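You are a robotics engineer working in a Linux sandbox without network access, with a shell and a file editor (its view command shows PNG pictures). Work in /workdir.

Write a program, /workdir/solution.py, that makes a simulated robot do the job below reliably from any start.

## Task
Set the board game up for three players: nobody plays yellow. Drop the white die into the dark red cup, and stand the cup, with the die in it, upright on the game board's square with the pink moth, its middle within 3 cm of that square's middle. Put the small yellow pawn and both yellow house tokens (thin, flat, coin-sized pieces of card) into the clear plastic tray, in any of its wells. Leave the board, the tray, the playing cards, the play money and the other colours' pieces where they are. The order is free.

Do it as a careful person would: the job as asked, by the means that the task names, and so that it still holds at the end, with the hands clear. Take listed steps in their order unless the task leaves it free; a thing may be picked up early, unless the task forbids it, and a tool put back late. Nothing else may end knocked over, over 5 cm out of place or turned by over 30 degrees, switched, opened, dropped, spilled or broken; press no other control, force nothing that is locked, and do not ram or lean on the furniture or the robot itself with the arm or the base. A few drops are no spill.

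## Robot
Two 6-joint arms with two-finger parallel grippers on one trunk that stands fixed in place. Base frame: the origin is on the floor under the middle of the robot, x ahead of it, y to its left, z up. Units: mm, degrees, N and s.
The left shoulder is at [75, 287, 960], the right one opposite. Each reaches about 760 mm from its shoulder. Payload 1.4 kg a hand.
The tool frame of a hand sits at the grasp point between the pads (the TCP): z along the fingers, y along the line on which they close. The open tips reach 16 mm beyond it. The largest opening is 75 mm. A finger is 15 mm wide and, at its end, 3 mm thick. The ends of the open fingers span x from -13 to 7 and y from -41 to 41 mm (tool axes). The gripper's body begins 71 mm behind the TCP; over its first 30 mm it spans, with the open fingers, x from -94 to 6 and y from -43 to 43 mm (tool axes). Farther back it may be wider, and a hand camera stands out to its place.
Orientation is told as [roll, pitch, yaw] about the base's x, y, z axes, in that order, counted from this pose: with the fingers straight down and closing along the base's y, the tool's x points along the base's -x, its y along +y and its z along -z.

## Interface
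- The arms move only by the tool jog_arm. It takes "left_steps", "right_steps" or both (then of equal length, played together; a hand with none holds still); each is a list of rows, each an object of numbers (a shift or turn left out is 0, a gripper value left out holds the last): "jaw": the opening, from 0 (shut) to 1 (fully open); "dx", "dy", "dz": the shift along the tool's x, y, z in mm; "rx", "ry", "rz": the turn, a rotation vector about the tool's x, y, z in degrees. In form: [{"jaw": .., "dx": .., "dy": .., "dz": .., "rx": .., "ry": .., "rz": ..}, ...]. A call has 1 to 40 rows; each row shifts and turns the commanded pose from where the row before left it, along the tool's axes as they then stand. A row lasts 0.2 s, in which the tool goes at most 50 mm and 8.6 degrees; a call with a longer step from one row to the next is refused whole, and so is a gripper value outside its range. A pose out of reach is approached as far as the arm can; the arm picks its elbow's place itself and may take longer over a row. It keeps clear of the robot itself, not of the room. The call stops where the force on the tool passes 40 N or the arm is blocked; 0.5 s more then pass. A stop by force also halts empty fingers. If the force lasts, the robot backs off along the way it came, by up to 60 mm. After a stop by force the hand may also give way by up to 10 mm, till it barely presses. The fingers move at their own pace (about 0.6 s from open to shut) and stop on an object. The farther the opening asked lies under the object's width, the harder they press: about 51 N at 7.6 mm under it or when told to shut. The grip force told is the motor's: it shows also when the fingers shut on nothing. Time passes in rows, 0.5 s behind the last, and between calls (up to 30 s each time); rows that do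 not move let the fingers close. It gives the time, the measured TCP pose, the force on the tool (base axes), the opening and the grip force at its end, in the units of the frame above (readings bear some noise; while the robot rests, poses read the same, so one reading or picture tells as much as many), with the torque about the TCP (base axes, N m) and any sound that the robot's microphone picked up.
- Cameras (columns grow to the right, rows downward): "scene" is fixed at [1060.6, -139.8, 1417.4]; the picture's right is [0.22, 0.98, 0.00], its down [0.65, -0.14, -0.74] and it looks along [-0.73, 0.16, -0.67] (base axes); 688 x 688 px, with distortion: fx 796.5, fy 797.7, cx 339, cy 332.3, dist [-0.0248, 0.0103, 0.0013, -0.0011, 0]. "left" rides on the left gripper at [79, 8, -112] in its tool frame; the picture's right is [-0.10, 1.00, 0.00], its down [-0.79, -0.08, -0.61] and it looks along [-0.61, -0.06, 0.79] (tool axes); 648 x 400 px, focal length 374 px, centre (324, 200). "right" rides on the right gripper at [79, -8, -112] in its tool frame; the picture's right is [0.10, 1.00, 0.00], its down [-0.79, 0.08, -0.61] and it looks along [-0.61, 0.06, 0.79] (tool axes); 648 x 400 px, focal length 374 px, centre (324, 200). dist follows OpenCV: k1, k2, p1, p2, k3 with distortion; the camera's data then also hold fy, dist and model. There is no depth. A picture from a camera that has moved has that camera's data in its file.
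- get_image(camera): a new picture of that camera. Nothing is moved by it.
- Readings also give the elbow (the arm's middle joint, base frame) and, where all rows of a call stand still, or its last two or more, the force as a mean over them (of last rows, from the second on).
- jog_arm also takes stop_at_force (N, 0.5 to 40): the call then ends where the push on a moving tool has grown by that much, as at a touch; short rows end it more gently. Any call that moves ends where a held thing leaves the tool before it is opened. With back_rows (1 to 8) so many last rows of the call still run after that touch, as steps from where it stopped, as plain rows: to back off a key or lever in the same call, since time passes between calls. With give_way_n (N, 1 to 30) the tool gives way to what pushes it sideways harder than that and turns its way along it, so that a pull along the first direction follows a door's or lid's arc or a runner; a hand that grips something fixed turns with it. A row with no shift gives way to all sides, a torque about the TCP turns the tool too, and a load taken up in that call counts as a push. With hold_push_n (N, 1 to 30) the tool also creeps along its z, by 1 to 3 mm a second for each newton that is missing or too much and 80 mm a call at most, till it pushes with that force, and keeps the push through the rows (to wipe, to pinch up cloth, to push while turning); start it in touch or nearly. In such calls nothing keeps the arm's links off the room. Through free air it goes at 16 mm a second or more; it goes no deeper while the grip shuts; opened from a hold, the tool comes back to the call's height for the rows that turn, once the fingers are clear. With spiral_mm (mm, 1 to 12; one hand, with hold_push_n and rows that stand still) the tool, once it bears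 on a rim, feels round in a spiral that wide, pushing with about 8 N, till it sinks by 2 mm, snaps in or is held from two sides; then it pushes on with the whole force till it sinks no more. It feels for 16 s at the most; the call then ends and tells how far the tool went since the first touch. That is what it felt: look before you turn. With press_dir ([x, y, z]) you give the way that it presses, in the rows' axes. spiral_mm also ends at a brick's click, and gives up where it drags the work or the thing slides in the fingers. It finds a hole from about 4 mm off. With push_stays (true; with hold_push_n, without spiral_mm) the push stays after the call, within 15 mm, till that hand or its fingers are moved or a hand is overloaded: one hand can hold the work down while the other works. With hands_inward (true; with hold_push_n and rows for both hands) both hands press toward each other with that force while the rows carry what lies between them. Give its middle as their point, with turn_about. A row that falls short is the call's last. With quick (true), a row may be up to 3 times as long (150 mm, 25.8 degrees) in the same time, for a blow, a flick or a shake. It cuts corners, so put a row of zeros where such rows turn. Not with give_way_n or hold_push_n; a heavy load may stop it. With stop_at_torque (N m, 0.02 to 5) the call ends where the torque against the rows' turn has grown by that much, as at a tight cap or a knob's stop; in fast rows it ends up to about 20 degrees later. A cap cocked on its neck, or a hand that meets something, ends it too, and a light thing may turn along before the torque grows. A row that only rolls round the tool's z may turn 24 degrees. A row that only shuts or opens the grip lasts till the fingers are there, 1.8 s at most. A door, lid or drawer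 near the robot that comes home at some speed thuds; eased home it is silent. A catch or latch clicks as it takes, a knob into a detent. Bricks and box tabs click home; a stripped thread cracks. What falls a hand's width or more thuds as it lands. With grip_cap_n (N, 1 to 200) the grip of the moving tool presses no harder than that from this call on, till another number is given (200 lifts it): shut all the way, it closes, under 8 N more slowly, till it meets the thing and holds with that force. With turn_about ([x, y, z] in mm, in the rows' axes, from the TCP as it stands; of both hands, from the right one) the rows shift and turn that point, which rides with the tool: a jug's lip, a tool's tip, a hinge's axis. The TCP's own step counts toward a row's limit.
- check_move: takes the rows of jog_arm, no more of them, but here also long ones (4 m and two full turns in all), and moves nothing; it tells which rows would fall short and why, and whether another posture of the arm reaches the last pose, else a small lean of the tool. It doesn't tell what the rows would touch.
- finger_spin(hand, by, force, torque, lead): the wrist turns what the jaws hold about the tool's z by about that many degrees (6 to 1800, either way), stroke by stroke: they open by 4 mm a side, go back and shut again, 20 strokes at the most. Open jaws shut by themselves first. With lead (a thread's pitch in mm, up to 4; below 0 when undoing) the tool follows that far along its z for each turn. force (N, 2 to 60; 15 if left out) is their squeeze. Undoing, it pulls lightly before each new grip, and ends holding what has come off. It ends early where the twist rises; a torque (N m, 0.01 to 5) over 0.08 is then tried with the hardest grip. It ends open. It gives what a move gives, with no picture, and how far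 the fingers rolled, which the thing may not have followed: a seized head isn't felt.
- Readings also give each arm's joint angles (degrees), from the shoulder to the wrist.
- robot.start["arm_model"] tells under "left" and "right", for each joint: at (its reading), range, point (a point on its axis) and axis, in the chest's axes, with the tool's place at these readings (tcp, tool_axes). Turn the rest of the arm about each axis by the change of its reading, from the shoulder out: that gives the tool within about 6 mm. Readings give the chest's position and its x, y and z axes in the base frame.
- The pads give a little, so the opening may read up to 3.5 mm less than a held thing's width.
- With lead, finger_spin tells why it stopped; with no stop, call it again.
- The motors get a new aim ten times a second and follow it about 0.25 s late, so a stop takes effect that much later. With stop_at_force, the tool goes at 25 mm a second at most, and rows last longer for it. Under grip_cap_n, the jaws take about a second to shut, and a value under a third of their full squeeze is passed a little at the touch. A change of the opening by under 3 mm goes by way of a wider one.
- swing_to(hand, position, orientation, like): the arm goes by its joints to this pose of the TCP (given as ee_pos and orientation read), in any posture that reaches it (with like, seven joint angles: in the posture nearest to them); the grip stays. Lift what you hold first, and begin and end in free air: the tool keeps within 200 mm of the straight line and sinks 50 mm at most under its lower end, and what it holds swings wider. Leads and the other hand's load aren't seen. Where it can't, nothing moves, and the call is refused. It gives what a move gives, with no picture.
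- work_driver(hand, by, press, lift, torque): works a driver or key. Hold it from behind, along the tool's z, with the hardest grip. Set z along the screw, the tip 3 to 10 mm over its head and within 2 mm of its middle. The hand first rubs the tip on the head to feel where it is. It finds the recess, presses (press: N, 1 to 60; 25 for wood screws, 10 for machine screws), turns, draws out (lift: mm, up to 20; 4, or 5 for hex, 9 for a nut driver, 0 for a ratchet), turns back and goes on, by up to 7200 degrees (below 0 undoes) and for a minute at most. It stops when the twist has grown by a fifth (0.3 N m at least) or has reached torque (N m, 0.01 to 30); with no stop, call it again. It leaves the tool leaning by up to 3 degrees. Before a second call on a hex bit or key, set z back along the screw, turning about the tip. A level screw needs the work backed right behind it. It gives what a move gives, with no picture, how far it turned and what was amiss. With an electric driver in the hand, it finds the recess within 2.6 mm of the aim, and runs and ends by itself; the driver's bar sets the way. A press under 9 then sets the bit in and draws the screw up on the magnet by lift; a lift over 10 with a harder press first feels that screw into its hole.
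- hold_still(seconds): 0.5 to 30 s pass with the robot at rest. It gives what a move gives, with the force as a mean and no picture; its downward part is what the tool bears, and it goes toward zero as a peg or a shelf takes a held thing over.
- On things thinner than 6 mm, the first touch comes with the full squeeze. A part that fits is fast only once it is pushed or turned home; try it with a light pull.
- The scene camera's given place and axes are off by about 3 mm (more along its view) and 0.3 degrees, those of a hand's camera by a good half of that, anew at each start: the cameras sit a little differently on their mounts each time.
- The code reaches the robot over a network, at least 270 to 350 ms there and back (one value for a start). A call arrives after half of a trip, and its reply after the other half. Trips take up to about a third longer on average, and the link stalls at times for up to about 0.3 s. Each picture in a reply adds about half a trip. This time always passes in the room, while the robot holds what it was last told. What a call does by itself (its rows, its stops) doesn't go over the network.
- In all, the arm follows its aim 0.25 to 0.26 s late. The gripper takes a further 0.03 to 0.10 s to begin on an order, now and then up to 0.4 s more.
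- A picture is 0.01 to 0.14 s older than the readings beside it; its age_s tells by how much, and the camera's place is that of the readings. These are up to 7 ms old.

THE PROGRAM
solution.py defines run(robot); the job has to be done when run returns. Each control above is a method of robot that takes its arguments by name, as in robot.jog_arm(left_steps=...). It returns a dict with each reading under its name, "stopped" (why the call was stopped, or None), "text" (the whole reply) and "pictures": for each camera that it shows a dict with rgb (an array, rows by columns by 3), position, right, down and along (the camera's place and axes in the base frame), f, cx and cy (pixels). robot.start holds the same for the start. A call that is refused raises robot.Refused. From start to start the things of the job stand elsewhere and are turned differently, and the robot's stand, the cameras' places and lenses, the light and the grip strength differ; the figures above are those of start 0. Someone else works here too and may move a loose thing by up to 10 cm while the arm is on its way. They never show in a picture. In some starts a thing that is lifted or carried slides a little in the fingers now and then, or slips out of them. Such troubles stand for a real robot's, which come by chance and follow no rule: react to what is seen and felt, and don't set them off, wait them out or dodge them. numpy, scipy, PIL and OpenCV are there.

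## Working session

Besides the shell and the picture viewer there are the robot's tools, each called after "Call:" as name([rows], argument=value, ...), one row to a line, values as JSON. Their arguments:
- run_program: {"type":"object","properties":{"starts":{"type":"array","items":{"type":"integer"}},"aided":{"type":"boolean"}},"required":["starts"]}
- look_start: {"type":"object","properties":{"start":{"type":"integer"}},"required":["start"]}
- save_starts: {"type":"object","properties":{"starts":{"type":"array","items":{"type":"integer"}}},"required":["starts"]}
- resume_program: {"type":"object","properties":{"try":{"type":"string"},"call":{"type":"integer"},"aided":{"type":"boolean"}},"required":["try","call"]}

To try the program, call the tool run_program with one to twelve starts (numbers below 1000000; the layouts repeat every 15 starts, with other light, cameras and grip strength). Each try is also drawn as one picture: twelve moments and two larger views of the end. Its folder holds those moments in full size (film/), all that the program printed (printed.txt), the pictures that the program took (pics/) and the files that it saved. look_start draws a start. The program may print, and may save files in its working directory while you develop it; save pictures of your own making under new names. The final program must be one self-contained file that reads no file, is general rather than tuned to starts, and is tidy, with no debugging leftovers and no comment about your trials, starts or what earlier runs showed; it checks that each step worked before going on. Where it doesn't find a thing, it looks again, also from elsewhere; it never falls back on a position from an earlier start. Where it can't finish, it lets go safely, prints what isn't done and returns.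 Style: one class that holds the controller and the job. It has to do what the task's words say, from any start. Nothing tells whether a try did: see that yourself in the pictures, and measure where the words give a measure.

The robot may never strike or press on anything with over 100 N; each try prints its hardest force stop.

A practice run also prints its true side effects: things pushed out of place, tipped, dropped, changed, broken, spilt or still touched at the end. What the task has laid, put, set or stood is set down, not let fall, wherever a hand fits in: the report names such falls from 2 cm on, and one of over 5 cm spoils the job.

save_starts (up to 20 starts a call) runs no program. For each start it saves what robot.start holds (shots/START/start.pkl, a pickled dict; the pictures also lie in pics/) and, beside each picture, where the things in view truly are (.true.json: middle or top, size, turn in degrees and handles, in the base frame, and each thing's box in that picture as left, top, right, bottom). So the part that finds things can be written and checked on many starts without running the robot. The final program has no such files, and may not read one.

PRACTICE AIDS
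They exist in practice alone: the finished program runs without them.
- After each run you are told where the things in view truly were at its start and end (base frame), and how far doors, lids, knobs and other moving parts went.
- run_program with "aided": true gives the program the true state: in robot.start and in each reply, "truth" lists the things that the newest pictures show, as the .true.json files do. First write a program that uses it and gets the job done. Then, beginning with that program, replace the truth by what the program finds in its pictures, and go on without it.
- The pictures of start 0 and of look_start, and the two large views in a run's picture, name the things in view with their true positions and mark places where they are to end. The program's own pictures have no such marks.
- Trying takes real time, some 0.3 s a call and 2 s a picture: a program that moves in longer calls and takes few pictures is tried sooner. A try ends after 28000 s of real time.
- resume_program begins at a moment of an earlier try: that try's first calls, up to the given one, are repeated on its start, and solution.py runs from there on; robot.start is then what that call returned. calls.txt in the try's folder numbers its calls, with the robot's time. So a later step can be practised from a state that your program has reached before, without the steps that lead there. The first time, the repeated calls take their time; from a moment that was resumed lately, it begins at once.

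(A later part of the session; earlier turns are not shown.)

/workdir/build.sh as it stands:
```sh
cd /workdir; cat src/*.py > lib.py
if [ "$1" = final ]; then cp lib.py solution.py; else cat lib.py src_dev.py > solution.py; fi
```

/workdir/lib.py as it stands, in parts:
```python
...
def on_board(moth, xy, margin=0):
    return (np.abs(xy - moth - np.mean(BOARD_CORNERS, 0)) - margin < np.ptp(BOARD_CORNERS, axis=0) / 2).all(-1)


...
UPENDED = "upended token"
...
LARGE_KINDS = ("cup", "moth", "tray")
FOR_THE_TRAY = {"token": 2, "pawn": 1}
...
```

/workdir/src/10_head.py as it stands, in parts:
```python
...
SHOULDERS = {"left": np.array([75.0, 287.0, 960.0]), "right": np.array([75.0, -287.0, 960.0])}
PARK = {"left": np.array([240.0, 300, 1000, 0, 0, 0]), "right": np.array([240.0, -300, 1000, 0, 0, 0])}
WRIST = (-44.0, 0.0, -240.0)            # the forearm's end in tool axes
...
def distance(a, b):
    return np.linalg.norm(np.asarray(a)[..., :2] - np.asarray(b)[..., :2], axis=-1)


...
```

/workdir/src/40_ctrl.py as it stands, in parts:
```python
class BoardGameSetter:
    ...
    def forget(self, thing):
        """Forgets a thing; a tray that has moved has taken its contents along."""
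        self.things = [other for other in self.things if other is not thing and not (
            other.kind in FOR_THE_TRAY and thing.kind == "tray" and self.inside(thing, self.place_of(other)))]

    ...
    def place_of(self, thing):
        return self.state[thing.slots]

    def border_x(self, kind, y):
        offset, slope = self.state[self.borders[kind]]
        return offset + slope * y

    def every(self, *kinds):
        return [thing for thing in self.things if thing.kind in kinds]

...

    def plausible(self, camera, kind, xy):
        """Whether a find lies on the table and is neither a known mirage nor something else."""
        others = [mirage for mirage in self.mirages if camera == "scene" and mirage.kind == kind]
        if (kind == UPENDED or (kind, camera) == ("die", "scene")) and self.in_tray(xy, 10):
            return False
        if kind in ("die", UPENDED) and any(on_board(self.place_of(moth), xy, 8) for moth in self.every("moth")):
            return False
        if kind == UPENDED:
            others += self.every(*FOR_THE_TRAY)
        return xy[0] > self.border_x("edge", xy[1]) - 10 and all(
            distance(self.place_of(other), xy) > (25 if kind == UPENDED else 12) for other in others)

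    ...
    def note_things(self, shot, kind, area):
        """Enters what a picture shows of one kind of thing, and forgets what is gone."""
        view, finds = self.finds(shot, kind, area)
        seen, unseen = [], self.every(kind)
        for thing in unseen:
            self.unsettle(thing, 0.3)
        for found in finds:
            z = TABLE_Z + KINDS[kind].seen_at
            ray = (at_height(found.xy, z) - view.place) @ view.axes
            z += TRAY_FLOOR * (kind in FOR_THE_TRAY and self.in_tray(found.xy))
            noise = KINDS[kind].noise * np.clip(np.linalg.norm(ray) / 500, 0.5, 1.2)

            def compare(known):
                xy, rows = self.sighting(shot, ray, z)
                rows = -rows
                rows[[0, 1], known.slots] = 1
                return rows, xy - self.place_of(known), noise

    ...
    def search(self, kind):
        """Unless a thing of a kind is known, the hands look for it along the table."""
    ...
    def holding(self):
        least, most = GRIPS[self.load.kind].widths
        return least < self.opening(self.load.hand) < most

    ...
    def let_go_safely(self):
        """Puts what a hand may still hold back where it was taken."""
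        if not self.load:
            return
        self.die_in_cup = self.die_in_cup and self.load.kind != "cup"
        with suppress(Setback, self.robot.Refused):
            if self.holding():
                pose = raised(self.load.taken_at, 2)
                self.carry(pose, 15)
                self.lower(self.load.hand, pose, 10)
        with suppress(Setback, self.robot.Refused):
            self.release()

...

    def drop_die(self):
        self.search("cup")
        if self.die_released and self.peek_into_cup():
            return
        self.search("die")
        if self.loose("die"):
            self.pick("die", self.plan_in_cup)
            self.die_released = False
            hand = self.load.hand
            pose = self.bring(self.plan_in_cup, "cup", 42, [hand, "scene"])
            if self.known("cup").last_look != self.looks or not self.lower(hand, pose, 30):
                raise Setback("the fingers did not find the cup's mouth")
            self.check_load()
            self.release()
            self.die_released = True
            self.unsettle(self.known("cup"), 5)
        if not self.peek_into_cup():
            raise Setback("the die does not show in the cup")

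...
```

View /workdir/v/m.png

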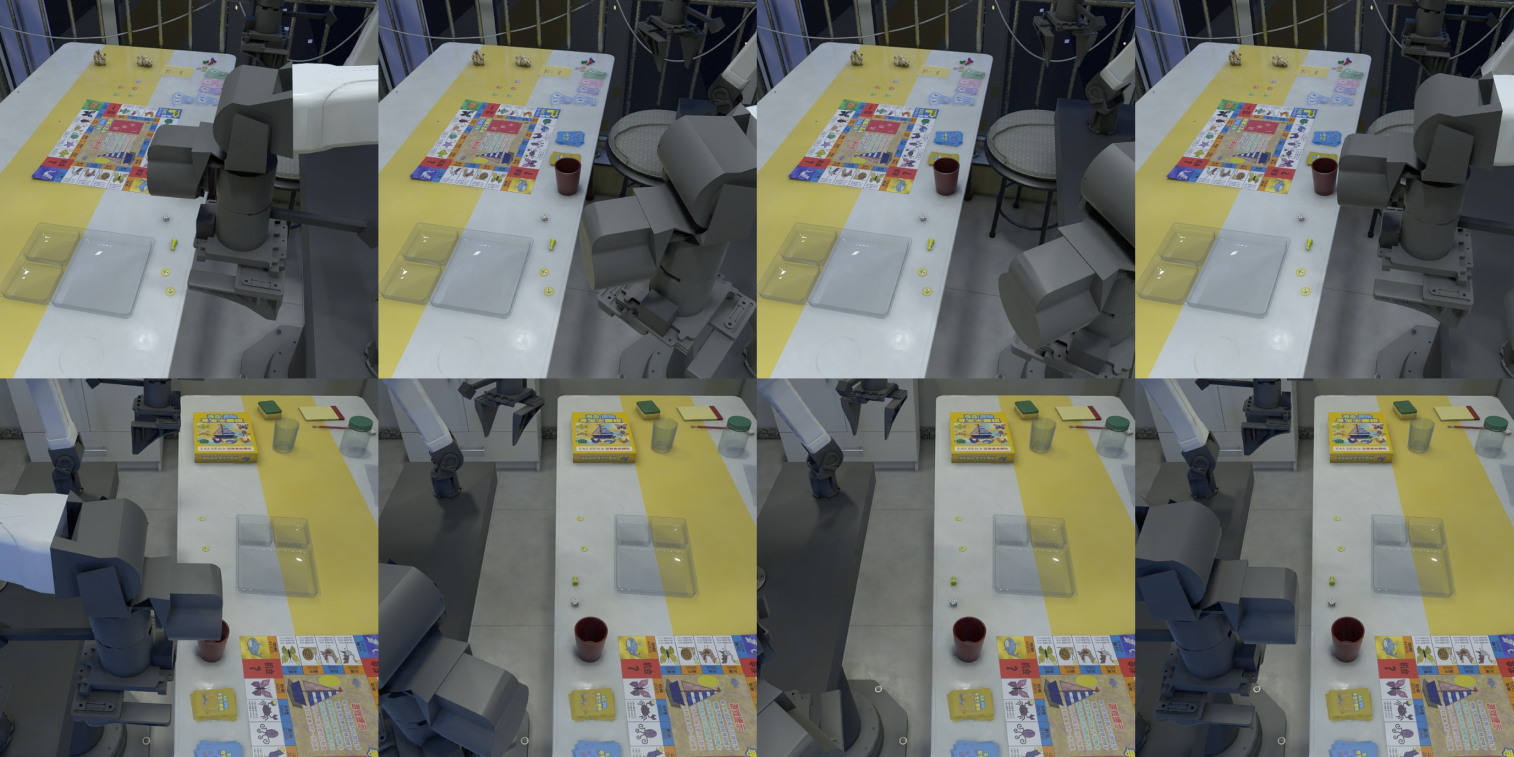

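```bash
cd /workdir && python - <<'EOF'
p='src/10_head.py'; s=open(p).read()
s=s.replace('''PARK = {"left": np.array([240.0, 300, 1000, 0, 0, 0]), "right": np.array([240.0, -300, 1000, 0, 0, 0])}''','''PARK = {"left": np.array([195.0, 320, 1000, 0, 0, 45]), "right": np.array([195.0, -320, 1000, 0, 0, -45])}''')
open(p,'w').write(s)
p='src/40_ctrl.py'; s=open(p).read()
s=s.replace('''            cost = costs[reached] + 2 * np.maximum(12 - gap, 0) + 80 * np.maximum(effort[reached] - 0.88, 0) \\
                + 0.04 * np.abs(poses[reached, 5] - self.command[hand][5]) + 4 * (hand != self.busy)
''','''            yaw, change_of_hands = (self.command[hand][5], 0) if hand == self.busy else (0, 4)
            cost = costs[reached] + 2 * np.maximum(12 - gap, 0) + 80 * np.maximum(effort[reached] - 0.88, 0) \\
                + 0.04 * np.abs(poses[reached, 5] - yaw) + change_of_hands
''')
s=s.replace('''        with suppress(Setback, self.robot.Refused):
            if self.holding():
''','''        with suppress(Setback, self.robot.Refused):
            self.reading = self.robot.hold_still(seconds=1.0)
            if self.holding():
''')
s=s.replace('''    def drop_die(self):
        self.search("cup")
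''','''    def drop_die(self):
        self.search("moth")
        self.search("cup")
''')
s=s.replace('''        if kind in ("die", UPENDED) and any(on_board(self.place_of(moth), xy, 8) for moth in self.every("moth")):
            return False
        if kind == UPENDED:
            others += self.every(*FOR_THE_TRAY)
        return xy[0] > self.border_x("edge", xy[1]) - 10 and all(
''','''        if kind == UPENDED:
            others += self.every(*FOR_THE_TRAY)
        return xy[0] > self.border_x("edge", xy[1]) - 10 and not self.is_print(kind, xy) and all(
''')
s=s.replace('''    def plausible(self, camera, kind, xy):''','''    def is_print(self, kind, xy):
        """Whether a find is of a kind that the board's print mimics, and lies on the board."""
        return kind in ("die", UPENDED) and any(on_board(self.place_of(moth), xy, 8) for moth in self.every("moth"))

    def plausible(self, camera, kind, xy):''')
s=s.replace('''        for thing in unseen:
            if any(kind in LARGE_KINDS or distance(self.place_of(other), self.place_of(thing)) < 14 for other in seen):
                self.forget(thing)
''','''        for thing in unseen:
            xy = self.place_of(thing)
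            replaced = any(kind in LARGE_KINDS or distance(self.place_of(other), xy) < 14 for other in seen)
            if replaced or self.is_print(kind, xy):
                self.forget(thing)
''')
open(p,'w').write(s)
EOF
sh build.sh; python -c "import lib"
```

```text
(no output)
```

Call:
run_program(starts=[121,122,123,124,125,126,127,128,129,130,131,132])

```text
start 121: the program ran to its end; ended at 339 s after 153 calls; force stops 0; side effects: none; picture: runs/031_start121/film.png
truly, at the start (base frame, mm): die middle [457.0, 16.0, 746.0], turned 163.0 degrees; dice cup middle [468.0, -107.0, 778.0], turned 98.0 degrees; pink moth square top [545.0, -219.0, 741.0], turned -90.0 degrees; yellow pawn middle [425.0, 53.0, 745.0], turned -90.0 degrees; clear game tray middle [612.0, 191.0, 753.0], turned 126.0 degrees; yellow house token middle [407.0, 153.0, 740.0], turned 81.0 degrees; yellow house token middle [412.0, 309.0, 740.0], turned 82.0 degrees; yellow-backed golden moth card middle [450.0, -247.0, 744.0]; yellow-backed purple crab card middle [443.0, -249.0, 740.0]; yellow-backed night moth card middle [449.0, -247.0, 743.0]; yellow-backed silver whale card middle [453.0, -247.0, 746.0]; yellow-backed sand crab card middle [447.0, -249.0, 742.0]; yellow-backed red crane card middle [452.0, -248.0, 745.0]; yellow-backed turtle card middle [445.0, -251.0, 741.0]; yellow-backed speckled hen card middle [451.0, -250.0, 744.0]; yellow-backed starfish card middle [456.0, -253.0, 742.0]
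truly, at the end (base frame, mm): dice cup middle [542.0, -221.0, 778.0], turned 99.0 degrees; pink moth square top [545.0, -219.0, 741.0], turned -90.0 degrees; yellow pawn middle [581.0, 185.0, 749.0], turned 82.0 degrees; clear game tray middle [612.0, 191.0, 753.0], turned 126.0 degrees; yellow house token middle [561.0, 136.0, 744.0], turned 165.0 degrees; yellow house token middle [530.0, 176.0, 744.0], turned 45.0 degrees; blue-backed golden carp card middle [454.0, -352.0, 746.0]; blue-backed blue whale card middle [452.0, -343.0, 741.0]; blue-backed squid card middle [450.0, -357.0, 741.0]; blue-backed golden pheasant card middle [457.0, -353.0, 745.0]; blue-backed green snail card middle [455.0, -342.0, 742.0]; yellow-backed purple crab card middle [443.0, -249.0, 740.0]; blue-backed yellow fish card middle [453.0, -359.0, 742.0]; blue-backed green carp card middle [457.0, -348.0, 745.0]; yellow-backed turtle card middle [445.0, -251.0, 741.0]; blue-backed grey heron card middle [457.0, -344.0, 744.0]
STOP stopped in row 5 (left hand): the held thing left the tool; the commanded pose is now the measured one
Setback: a move ended early: stopped in row 5 (left hand): the held thing left the tool; the commanded pose is now the measured one.
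The game is set up for three players.

start 122: the program ran to its end; ended at 296 s after 129 calls; force stops 0; side effects: none; picture: runs/031_start122/film.png
truly, at the start (base frame, mm): die middle [371.0, 4.0, 746.0], turned -86.0 degrees; dice cup middle [363.0, -83.0, 778.0], turned 0.0 degrees; pink moth square top [495.0, -219.0, 741.0], turned -90.0 degrees; yellow pawn middle [375.0, 53.0, 745.0], turned -90.0 degrees; clear game tray middle [543.0, 106.0, 753.0], turned 159.0 degrees; yellow house token middle [375.0, 177.0, 740.0], turned -112.0 degrees; yellow house token middle [378.0, 275.0, 740.0], turned -34.0 degrees; yellow-backed golden moth card middle [400.0, -247.0, 744.0]; yellow-backed silver whale card middle [403.0, -247.0, 746.0]; yellow-backed night moth card middle [399.0, -247.0, 743.0]; yellow-backed white egret card middle [403.0, -247.0, 745.0]; yellow-backed sand crab card middle [397.0, -249.0, 742.0]; yellow-backed red crane card middle [402.0, -248.0, 745.0]; yellow-backed purple crab card middle [393.0, -249.0, 740.0]; yellow-backed turtle card middle [395.0, -251.0, 741.0]; yellow-backed speckled hen card middle [401.0, -250.0, 744.0]
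truly, at the end (base frame, mm): dice cup middle [495.0, -224.0, 778.0], turned 0.0 degrees; pink moth square top [496.0, -218.0, 741.0], turned -90.0 degrees; yellow pawn middle [536.0, 87.0, 749.0], turned -37.0 degrees; clear game tray middle [543.0, 106.0, 753.0], turned 159.0 degrees; yellow house token middle [502.0, 102.0, 744.0], turned -106.0 degrees; yellow house token middle [492.0, 64.0, 744.0], turned -45.0 degrees; blue-backed golden carp card middle [404.0, -352.0, 746.0]; blue-backed pink moth card middle [399.0, -347.0, 740.0]; blue-backed blue whale card middle [402.0, -343.0, 741.0]; blue-backed squid card middle [400.0, -357.0, 741.0]; blue-backed golden pheasant card middle [407.0, -353.0, 745.0]; blue-backed green carp card middle [407.0, -348.0, 745.0]; blue-backed green snail card middle [405.0, -342.0, 742.0]; blue-backed grey heron card middle [407.0, -344.0, 744.0]; blue-backed yellow fish card middle [403.0, -359.0, 742.0]; blue-backed red beetle card middle [405.0, -357.0, 743.0]
The game is set up for three players.

start 123: the program ran to its end; ended at 270 s after 122 calls; force stops 0; side effects: none; picture: runs/031_start123/film.png
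truly, at the start (base frame, mm): die middle [383.0, -22.0, 746.0], turned 19.0 degrees; dice cup middle [365.0, -142.0, 778.0], turned 155.0 degrees; pink moth square top [495.0, -219.0, 741.0], turned -90.0 degrees; yellow pawn middle [375.0, 53.0, 745.0], turned -90.0 degrees; clear game tray middle [562.0, 87.0, 753.0], turned -1.0 degrees; yellow house token middle [406.0, 180.0, 740.0], turned -148.0 degrees; yellow house token middle [400.0, 359.0, 740.0], turned -128.0 degrees; yellow-backed silver whale card middle [403.0, -247.0, 746.0]; yellow-backed golden moth card middle [400.0, -247.0, 744.0]; yellow-backed white egret card middle [403.0, -247.0, 745.0]; yellow-backed night moth card middle [399.0, -247.0, 743.0]; yellow-backed red crane card middle [402.0, -248.0, 745.0]; yellow-backed sand crab card middle [397.0, -249.0, 742.0]; yellow-backed purple crab card middle [393.0, -249.0, 740.0]; yellow-backed turtle card middle [395.0, -251.0, 741.0]; yellow-backed speckled hen card middle [401.0, -250.0, 744.0]
truly, at the end (base frame, mm): dice cup middle [492.0, -215.0, 778.0], turned 152.0 degrees; pink moth square top [495.0, -219.0, 741.0], turned -90.0 degrees; yellow pawn middle [557.0, 122.0, 749.0], turned -14.0 degrees; clear game tray middle [562.0, 87.0, 753.0], turned -1.0 degrees; yellow house token middle [526.0, 164.0, 744.0], turned -106.0 degrees; yellow house token middle [517.0, 116.0, 744.0], turned -135.0 degrees; blue-backed golden carp card middle [404.0, -352.0, 746.0]; blue-backed pink moth card middle [399.0, -347.0, 740.0]; blue-backed blue whale card middle [402.0, -343.0, 741.0]; blue-backed squid card middle [400.0, -357.0, 741.0]; blue-backed golden pheasant card middle [407.0, -353.0, 745.0]; blue-backed green snail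 card middle [405.0, -342.0, 742.0]; blue-backed green carp card middle [407.0, -348.0, 745.0]; yellow-backed turtle card middle [395.0, -251.0, 741.0]; yellow-backed purple crab card middle [393.0, -249.0, 740.0]; blue-backed grey heron card middle [407.0, -344.0, 744.0]
The game is set up for three players.

start 124: the program ran to its end; ended at 287 s after 124 calls; force stops 0; side effects: none; picture: runs/031_start124/film.png
truly, at the start (base frame, mm): die middle [449.0, 37.0, 746.0], turned -177.0 degrees; dice cup middle [476.0, -171.0, 778.0], turned -174.0 degrees; pink moth square top [595.0, -219.0, 741.0], turned -90.0 degrees; yellow pawn middle [475.0, 53.0, 745.0], turned -90.0 degrees; clear game tray middle [672.0, 171.0, 753.0], turned 134.0 degrees; yellow house token middle [488.0, 227.0, 740.0], turned 43.0 degrees; yellow house token middle [453.0, 185.0, 740.0], turned -43.0 degrees; yellow-backed purple crab card middle [493.0, -249.0, 740.0]; yellow-backed golden moth card middle [500.0, -247.0, 744.0]; yellow-backed night moth card middle [499.0, -247.0, 743.0]; yellow-backed sand crab card middle [497.0, -249.0, 742.0]; yellow-backed silver whale card middle [503.0, -247.0, 746.0]; yellow-backed turtle card middle [495.0, -251.0, 741.0]; yellow-backed white egret card middle [503.0, -247.0, 745.0]; yellow-backed red crane card middle [502.0, -248.0, 745.0]; yellow-backed speckled hen card middle [501.0, -250.0, 744.0]
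truly, at the end (base frame, mm): die middle [597.0, -227.0, 751.0], turned -70.0 degrees; dice cup middle [594.0, -221.0, 778.0], turned -176.0 degrees; pink moth square top [595.0, -219.0, 741.0], turned -90.0 degrees; yellow pawn middle [617.0, 112.0, 749.0], turned -44.0 degrees; clear game tray middle [672.0, 171.0, 753.0], turned 134.0 degrees; yellow house token middle [633.0, 177.0, 744.0], turned 44.0 degrees; yellow house token middle [596.0, 142.0, 744.0], turned -46.0 degrees; blue-backed pink moth card middle [499.0, -347.0, 740.0]; blue-backed golden carp card middle [504.0, -352.0, 746.0]; blue-backed squid card middle [500.0, -357.0, 741.0]; blue-backed blue whale card middle [502.0, -343.0, 741.0]; yellow-backed purple crab card middle [493.0, -249.0, 740.0]; yellow-backed turtle card middle [495.0, -251.0, 741.0]; blue-backed yellow fish card middle [503.0, -359.0, 742.0]; blue-backed green snail card middle [505.0, -342.0, 742.0]; blue-backed golden pheasant card middle [507.0, -353.0, 745.0]
STOP stopped in row 6 (left hand): the held thing left the tool; the commanded pose is now the measured one
Setback: a move ended early: stopped in row 6 (left hand): the held thing left the tool; the commanded pose is now the measured one.
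The game is set up for three players.

start 125: the program ran to its end; ended at 295 s after 134 calls; force stops 0; side effects: none; picture: runs/031_start125/film.png
truly, at the start (base frame, mm): die middle [338.0, -24.0, 746.0], turned -115.0 degrees; dice cup middle [400.0, -83.0, 778.0], turned 178.0 degrees; pink moth square top [495.0, -218.0, 741.0], turned -90.0 degrees; yellow pawn middle [375.0, 53.0, 745.0], turned -90.0 degrees; clear game tray middle [564.0, 93.0, 753.0], turned -12.0 degrees; yellow house token middle [375.0, 190.0, 740.0], turned -105.0 degrees; yellow house token middle [411.0, 344.0, 740.0], turned -18.0 degrees; yellow-backed golden moth card middle [401.0, -247.0, 744.0]; yellow-backed silver whale card middle [403.0, -246.0, 746.0]; yellow-backed night moth card middle [400.0, -247.0, 743.0]; yellow-backed red crane card middle [403.0, -248.0, 745.0]; yellow-backed sand crab card middle [398.0, -249.0, 742.0]; yellow-backed purple crab card middle [394.0, -249.0, 740.0]; yellow-backed turtle card middle [396.0, -251.0, 741.0]; yellow-backed speckled hen card middle [402.0, -250.0, 744.0]; yellow-backed starfish card middle [407.0, -253.0, 742.0]
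truly, at the end (base frame, mm): dice cup middle [491.0, -220.0, 778.0], turned 180.0 degrees; pink moth square top [495.0, -218.0, 741.0], turned -90.0 degrees; yellow pawn middle [513.0, 27.0, 749.0], turned -5.0 degrees; clear game tray middle [564.0, 93.0, 753.0], turned -12.0 degrees; yellow house token middle [541.0, 172.0, 744.0], turned -105.0 degrees; yellow house token middle [542.0, 125.0, 744.0], turned -16.0 degrees; blue-backed golden carp card middle [405.0, -352.0, 746.0]; blue-backed pink moth card middle [400.0, -347.0, 740.0]; blue-backed blue whale card middle [403.0, -343.0, 741.0]; blue-backed squid card middle [401.0, -357.0, 741.0]; blue-backed golden pheasant card middle [407.0, -353.0, 745.0]; blue-backed green carp card middle [408.0, -348.0, 745.0]; blue-backed green snail card middle [406.0, -342.0, 742.0]; blue-backed yellow fish card middle [404.0, -359.0, 742.0]; blue-backed grey heron card middle [408.0, -344.0, 744.0]; blue-backed red beetle card middle [406.0, -357.0, 743.0]
The game is set up for three players.

start 126: the program ran to its end; ended at 277 s after 125 calls; force stops 0; side effects: none; picture: runs/031_start126/film.png
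truly, at the start (base frame, mm): die middle [408.0, 30.0, 746.0], turned 131.0 degrees; dice cup middle [416.0, -109.0, 778.0], turned 149.0 degrees; pink moth square top [545.0, -169.0, 741.0], turned -90.0 degrees; yellow pawn middle [425.0, 103.0, 745.0], turned -90.0 degrees; clear game tray middle [576.0, 232.0, 753.0], turned -1.0 degrees; yellow house token middle [393.0, 76.0, 740.0], turned 171.0 degrees; yellow house token middle [447.0, 354.0, 740.0], turned 124.0 degrees; yellow-backed golden moth card middle [450.0, -197.0, 744.0]; yellow-backed purple crab card middle [443.0, -199.0, 740.0]; yellow-backed silver whale card middle [453.0, -197.0, 746.0]; yellow-backed night moth card middle [449.0, -197.0, 743.0]; yellow-backed sand crab card middle [447.0, -199.0, 742.0]; yellow-backed white egret card middle [453.0, -197.0, 745.0]; yellow-backed red crane card middle [452.0, -198.0, 745.0]; yellow-backed turtle card middle [445.0, -201.0, 741.0]; yellow-backed speckled hen card middle [451.0, -200.0, 744.0]
truly, at the end (base frame, mm): die middle [529.0, -167.0, 751.0], turned -137.0 degrees; dice cup middle [542.0, -171.0, 778.0], turned 149.0 degrees; pink moth square top [545.0, -169.0, 741.0], turned -90.0 degrees; yellow pawn middle [516.0, 160.0, 749.0], turned -11.0 degrees; clear game tray middle [576.0, 232.0, 753.0], turned -1.0 degrees; yellow house token middle [526.0, 257.0, 744.0], turned -167.0 degrees; yellow house token middle [530.0, 307.0, 744.0], turned 136.0 degrees; blue-backed golden carp card middle [454.0, -302.0, 746.0]; blue-backed squid card middle [450.0, -307.0, 741.0]; blue-backed pink moth card middle [449.0, -297.0, 740.0]; blue-backed yellow fish card middle [453.0, -309.0, 742.0]; blue-backed golden pheasant card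 middle [457.0, -303.0, 745.0]; blue-backed blue whale card middle [452.0, -293.0, 741.0]; blue-backed red beetle card middle [455.0, -307.0, 743.0]; blue-backed green carp card middle [457.0, -298.0, 745.0]; blue-backed brown snail card middle [457.0, -306.0, 744.0]
The game is set up for three players.

start 127: the program ran to its end; ended at 296 s after 129 calls; force stops 0; side effects: none; picture: runs/031_start127/film.png
truly, at the start (base frame, mm): die middle [453.0, 99.0, 746.0], turned -94.0 degrees; dice cup middle [415.0, -90.0, 778.0], turned -43.0 degrees; pink moth square top [545.0, -169.0, 741.0], turned -90.0 degrees; yellow pawn middle [425.0, 103.0, 745.0], turned -90.0 degrees; clear game tray middle [618.0, 191.0, 753.0], turned -176.0 degrees; yellow house token middle [466.0, 62.0, 740.0], turned -41.0 degrees; yellow house token middle [389.0, 428.0, 740.0], turned -169.0 degrees; yellow-backed golden moth card middle [450.0, -197.0, 744.0]; yellow-backed purple crab card middle [443.0, -199.0, 740.0]; yellow-backed night moth card middle [449.0, -197.0, 743.0]; yellow-backed silver whale card middle [453.0, -197.0, 746.0]; yellow-backed sand crab card middle [447.0, -199.0, 742.0]; yellow-backed turtle card middle [445.0, -201.0, 741.0]; yellow-backed starfish card middle [456.0, -203.0, 742.0]; blue-backed blue whale card middle [452.0, -293.0, 741.0]; blue-backed green snail card middle [455.0, -292.0, 742.0]
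truly, at the end (base frame, mm): dice cup middle [537.0, -171.0, 778.0], turned -45.0 degrees; pink moth square top [545.0, -169.0, 741.0], turned -90.0 degrees; yellow pawn middle [595.0, 119.0, 749.0], turned -169.0 degrees; clear game tray middle [618.0, 191.0, 753.0], turned -176.0 degrees; yellow house token middle [577.0, 162.0, 744.0], turned -45.0 degrees; yellow house token middle [585.0, 259.0, 744.0], turned -166.0 degrees; blue-backed golden carp card middle [454.0, -302.0, 746.0]; blue-backed squid card middle [450.0, -307.0, 741.0]; blue-backed pink moth card middle [449.0, -297.0, 740.0]; blue-backed yellow fish card middle [453.0, -309.0, 742.0]; blue-backed golden pheasant card middle [457.0, -303.0, 745.0]; blue-backed blue whale card middle [452.0, -293.0, 741.0]; blue-backed green carp card middle [457.0, -298.0, 745.0]; blue-backed brown snail card middle [457.0, -306.0, 744.0]; blue-backed green snail card middle [455.0, -292.0, 742.0]; blue-backed grey heron card middle [457.0, -294.0, 744.0]
truly, parts that move: game box lid turns from 0 (shut) to 150 (open) degrees: -0 at the start, -0 to -0 on the way, -0 at the end
The game is set up for three players.

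start 128: the program ran to its end; ended at 322 s after 143 calls; force stops 0; side effects: none; picture: runs/031_start128/film.png
truly, at the start (base frame, mm): die middle [398.0, 15.0, 746.0], turned 83.0 degrees; dice cup middle [417.0, -80.0, 778.0], turned 65.0 degrees; pink moth square top [545.0, -169.0, 741.0], turned -90.0 degrees; yellow pawn middle [425.0, 103.0, 745.0], turned -90.0 degrees; clear game tray middle [619.0, 164.0, 753.0], turned -19.0 degrees; yellow house token middle [426.0, 334.0, 740.0], turned -93.0 degrees; yellow house token middle [503.0, 399.0, 740.0], turned 13.0 degrees; blue play note middle [441.0, -515.0, 741.0]; game bank's top blue play note middle [443.0, -517.0, 743.0]; blue play note middle [447.0, -533.0, 742.0]; blue-backed golden carp card middle [454.0, -302.0, 746.0]; blue-backed yellow fish card middle [453.0, -309.0, 742.0]; blue-backed squid card middle [450.0, -307.0, 741.0]; blue-backed red beetle card middle [455.0, -307.0, 743.0]; blue-backed golden pheasant card middle [457.0, -303.0, 745.0]; blue-backed brown snail card middle [457.0, -306.0, 744.0]
truly, at the end (base frame, mm): dice cup middle [540.0, -168.0, 778.0], turned 64.0 degrees; pink moth square top [545.0, -169.0, 741.0], turned -90.0 degrees; yellow pawn middle [552.0, 107.0, 749.0], turned -15.0 degrees; clear game tray middle [619.0, 164.0, 753.0], turned -19.0 degrees; yellow house token middle [607.0, 246.0, 744.0], turned 134.0 degrees; yellow house token middle [591.0, 200.0, 744.0], turned 14.0 degrees; blue-backed golden carp card middle [454.0, -302.0, 746.0]; blue-backed squid card middle [450.0, -307.0, 741.0]; blue-backed pink moth card middle [449.0, -297.0, 740.0]; blue-backed yellow fish card middle [453.0, -309.0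, 742.0]; blue-backed blue whale card middle [452.0, -293.0, 741.0]; blue-backed golden pheasant card middle [457.0, -303.0, 745.0]; blue-backed green carp card middle [457.0, -298.0, 745.0]; blue-backed brown snail card middle [457.0, -306.0, 744.0]; blue-backed green snail card middle [455.0, -292.0, 742.0]; blue-backed grey heron card middle [457.0, -294.0, 744.0]
truly, parts that move: game box lid turns from 0 (shut) to 150 (open) degrees: -0 at the start, -0 to -0 on the way, -0 at the end
Setback: the token is not in the fingers.
The game is set up for three players.

start 129: the program ran to its end; ended at 299 s after 131 calls; force stops 0; side effects: yellow house token was let fall 2 cm into its place; picture: runs/031_start129/film.png
truly, at the start (base frame, mm): die middle [373.0, 34.0, 746.0], turned 127.0 degrees; dice cup middle [400.0, -86.0, 778.0], turned 66.0 degrees; pink moth square top [495.0, -169.0, 741.0], turned -90.0 degrees; yellow pawn middle [375.0, 103.0, 745.0], turned -90.0 degrees; clear game tray middle [568.0, 180.0, 753.0], turned 175.0 degrees; yellow house token middle [394.0, 333.0, 740.0], turned 99.0 degrees; yellow house token middle [401.0, 214.0, 740.0], turned 69.0 degrees; yellow-backed golden moth card middle [400.0, -197.0, 744.0]; yellow-backed silver whale card middle [403.0, -197.0, 746.0]; yellow-backed night moth card middle [399.0, -197.0, 743.0]; yellow-backed white egret card middle [403.0, -197.0, 745.0]; yellow-backed sand crab card middle [397.0, -199.0, 742.0]; yellow-backed purple crab card middle [393.0, -199.0, 740.0]; yellow-backed red crane card middle [402.0, -198.0, 745.0]; yellow-backed turtle card middle [395.0, -201.0, 741.0]; yellow-backed speckled hen card middle [401.0, -200.0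, 744.0]
truly, at the end (base frame, mm): dice cup middle [494.0, -178.0, 778.0], turned 61.0 degrees; pink moth square top [495.0, -169.0, 741.0], turned -90.0 degrees; yellow pawn middle [520.0, 124.0, 749.0], turned -9.0 degrees; clear game tray middle [567.0, 182.0, 753.0], turned 174.0 degrees; yellow house token middle [529.0, 163.0, 744.0], turned 105.0 degrees; yellow house token middle [455.0, 185.0, 740.0], turned 98.0 degrees; blue-backed golden carp card middle [404.0, -302.0, 746.0]; blue-backed squid card middle [400.0, -307.0, 741.0]; blue-backed pink moth card middle [399.0, -297.0, 740.0]; blue-backed golden pheasant card middle [407.0, -303.0, 745.0]; blue-backed yellow fish card middle [403.0, -309.0, 742.0]; blue-backed red beetle card middle [405.0, -307.0, 743.0]; blue-backed blue whale card middle [402.0, -293.0, 741.0]; blue-backed green carp card middle [407.0, -298.0, 745.0]; blue-backed brown snail card middle [407.0, -306.0, 744.0]; blue-backed green snail card middle [405.0, -292.0, 742.0]
STOP stopped in row 7 (left hand): the held thing left the tool; the commanded pose is now the measured one
Setback: a move ended early: stopped in row 7 (left hand): the held thing left the tool; the commanded pose is now the measured one.
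Setback: no hand can take the token to its place.
The game is set up for three players.

start 130: the program ran to its end; ended at 286 s after 127 calls; force stops 0; side effects: none; picture: runs/031_start130/film.png
truly, at the start (base frame, mm): die middle [431.0, 24.0, 746.0], turned 47.0 degrees; dice cup middle [432.0, -68.0, 778.0], turned 123.0 degrees; pink moth square top [545.0, -168.0, 741.0], turned -90.0 degrees; yellow pawn middle [425.0, 103.0, 745.0], turned -90.0 degrees; clear game tray middle [601.0, 94.0, 753.0], turned 4.0 degrees; yellow house token middle [410.0, 147.0, 740.0], turned 94.0 degrees; yellow house token middle [457.0, 400.0, 740.0], turned -156.0 degrees; yellow-backed purple crab card middle [444.0, -199.0, 740.0]; yellow-backed golden moth card middle [451.0, -197.0, 744.0]; yellow-backed sand crab card middle [448.0, -199.0, 742.0]; yellow-backed night moth card middle [450.0, -197.0, 743.0]; yellow-backed silver whale card middle [453.0, -196.0, 746.0]; yellow-backed turtle card middle [446.0, -201.0, 741.0]; yellow-backed white egret card middle [454.0, -197.0, 745.0]; yellow-backed red crane card middle [453.0, -198.0, 745.0]; yellow-backed speckled hen card middle [452.0, -200.0, 744.0]
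truly, at the end (base frame, mm): dice cup middle [543.0, -169.0, 778.0], turned 124.0 degrees; pink moth square top [546.0, -168.0, 741.0], turned -90.0 degrees; yellow pawn middle [555.0, 7.0, 749.0], turned -15.0 degrees; clear game tray middle [601.0, 94.0, 753.0], turned 4.0 degrees; yellow house token middle [575.0, 165.0, 744.0], turned 105.0 degrees; yellow house token middle [569.0, 119.0, 744.0], turned -166.0 degrees; blue-backed golden carp card middle [455.0, -302.0, 746.0]; blue-backed squid card middle [451.0, -307.0, 741.0]; blue-backed pink moth card middle [450.0, -297.0, 740.0]; blue-backed yellow fish card middle [454.0, -309.0, 742.0]; blue-backed golden pheasant card middle [457.0, -303.0, 745.0]; blue-backed blue whale card middle [453.0, -293.0, 741.0]; blue-backed red beetle card middle [456.0, -307.0, 743.0]; blue-backed brown snail card middle [458.0, -306.0, 744.0]; blue-backed green carp card middle [458.0, -298.0, 745.0]; blue-backed green snail card middle [456.0, -292.0, 742.0]
truly, parts that move: game box lid turns from 0 (shut) to 150 (open) degrees: -0 at the start, -0 to -0 on the way, -0 at the end
The game is set up for three players.

start 131: the program ran to its end; ended at 372 s after 164 calls; force stops 0; side effects: none; picture: runs/031_start131/film.png
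truly, at the start (base frame, mm): die middle [351.0, -24.0, 746.0], turned 91.0 degrees; dice cup middle [390.0, -87.0, 778.0], turned 31.0 degrees; pink moth square top [495.0, -168.0, 741.0], turned -90.0 degrees; yellow pawn middle [375.0, 103.0, 745.0], turned -90.0 degrees; clear game tray middle [570.0, 121.0, 753.0], turned -100.0 degrees; yellow house token middle [393.0, 48.0, 740.0], turned 86.0 degrees; yellow house token middle [368.0, 443.0, 740.0], turned -129.0 degrees; yellow-backed silver whale card middle [403.0, -196.0, 746.0]; yellow-backed golden moth card middle [401.0, -197.0, 744.0]; yellow-backed white egret card middle [404.0, -197.0, 745.0]; yellow-backed night moth card middle [400.0, -197.0, 743.0]; yellow-backed red crane card middle [403.0, -198.0, 745.0]; yellow-backed sand crab card middle [398.0, -199.0, 742.0]; yellow-backed purple crab card middle [394.0, -199.0, 740.0]; yellow-backed turtle card middle [396.0, -201.0, 741.0]; yellow-backed speckled hen card middle [402.0, -200.0, 744.0]
truly, at the end (base frame, mm): dice cup middle [493.0, -167.0, 778.0], turned 32.0 degrees; pink moth square top [495.0, -168.0, 741.0], turned -90.0 degrees; yellow pawn middle [602.0, 157.0, 749.0], turned -15.0 degrees; clear game tray middle [570.0, 121.0, 753.0], turned -100.0 degrees; yellow house token middle [510.0, 185.0, 744.0], turned 135.0 degrees; yellow house token middle [492.0, 92.0, 744.0], turned -134.0 degrees; blue-backed golden carp card middle [405.0, -302.0, 746.0]; blue-backed squid card middle [401.0, -307.0, 741.0]; blue-backed pink moth card middle [400.0, -297.0, 740.0]; blue-backed golden pheasant card middle [407.0, -303.0, 745.0]; blue-backed yellow fish card middle [404.0, -309.0, 742.0]; blue-backed red beetle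 card middle [406.0, -307.0, 743.0]; blue-backed blue whale card middle [403.0, -293.0, 741.0]; blue-backed brown snail card middle [408.0, -306.0, 744.0]; blue-backed green carp card middle [408.0, -298.0, 745.0]; blue-backed green snail card middle [406.0, -292.0, 742.0]
truly, parts that move: game box lid turns from 0 (shut) to 150 (open) degrees: -0 at the start, -0 to -0 on the way, -0 at the end
Setback: no die is in sight.
STOP stopped in row 11 (left hand): the held thing left the tool; the commanded pose is now the measured one
Setback: a move ended early: stopped in row 11 (left hand): the held thing left the tool; the commanded pose is now the measured one.
The game is set up for three players.

start 132: the program ran to its end; ended at 495 s after 200 calls; force stops 0; side effects: none; picture: runs/031_start132/film.png
truly, at the start (base frame, mm): die middle [447.0, -50.0, 746.0], turned -154.0 degrees; dice cup middle [433.0, -162.0, 778.0], turned 83.0 degrees; pink moth square top [545.0, -219.0, 741.0], turned -90.0 degrees; yellow pawn middle [425.0, 53.0, 745.0], turned -90.0 degrees; clear game tray middle [570.0, 60.0, 753.0], turned 0.0 degrees; yellow house token middle [388.0, 150.0, 740.0], turned 129.0 degrees; yellow house token middle [390.0, 294.0, 740.0], turned -71.0 degrees; yellow-backed golden moth card middle [450.0, -247.0, 744.0]; yellow-backed silver whale card middle [453.0, -247.0, 746.0]; yellow-backed night moth card middle [449.0, -247.0, 743.0]; yellow-backed purple crab card middle [443.0, -249.0, 740.0]; yellow-backed sand crab card middle [447.0, -249.0, 742.0]; yellow-backed white egret card middle [453.0, -247.0, 745.0]; yellow-backed red crane card middle [452.0, -248.0, 745.0]; yellow-backed turtle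 card middle [445.0, -251.0, 741.0]; yellow-backed speckled hen card middle [451.0, -250.0, 744.0]
truly, at the end (base frame, mm): die middle [447.0, -50.0, 746.0], turned -154.0 degrees; dice cup middle [541.0, -221.0, 778.0], turned 82.0 degrees; pink moth square top [545.0, -219.0, 741.0], turned -90.0 degrees; yellow pawn middle [571.0, 131.0, 749.0], turned -14.0 degrees; clear game tray middle [570.0, 60.0, 753.0], turned 0.0 degrees; yellow house token middle [522.0, 129.0, 744.0], turned 134.0 degrees; yellow house token middle [534.0, 84.0, 744.0], turned -75.0 degrees; blue-backed pink moth card middle [449.0, -347.0, 740.0]; blue-backed golden carp card middle [454.0, -352.0, 746.0]; blue-backed blue whale card middle [452.0, -343.0, 741.0]; blue-backed squid card middle [450.0, -357.0, 741.0]; yellow-backed purple crab card middle [443.0, -249.0, 740.0]; yellow-backed turtle card middle [445.0, -251.0, 741.0]; blue-backed golden pheasant card middle [457.0, -353.0, 745.0]; blue-backed green snail card middle [455.0, -342.0, 742.0]; blue-backed green carp card middle [457.0, -348.0, 745.0]
Setback: the die does not show from close by.
Setback: the die does not show from close by.
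Setback: the die does not show from close by.
Setback: the die does not show from close by.
Setback: the die does not show from close by.
Setback: the die does not show from close by.
Setback: the die does not show from close by.
Setback: the die does not show from close by.
Setback: the die does not show from close by.
Not done: the die is not in the cup.
```

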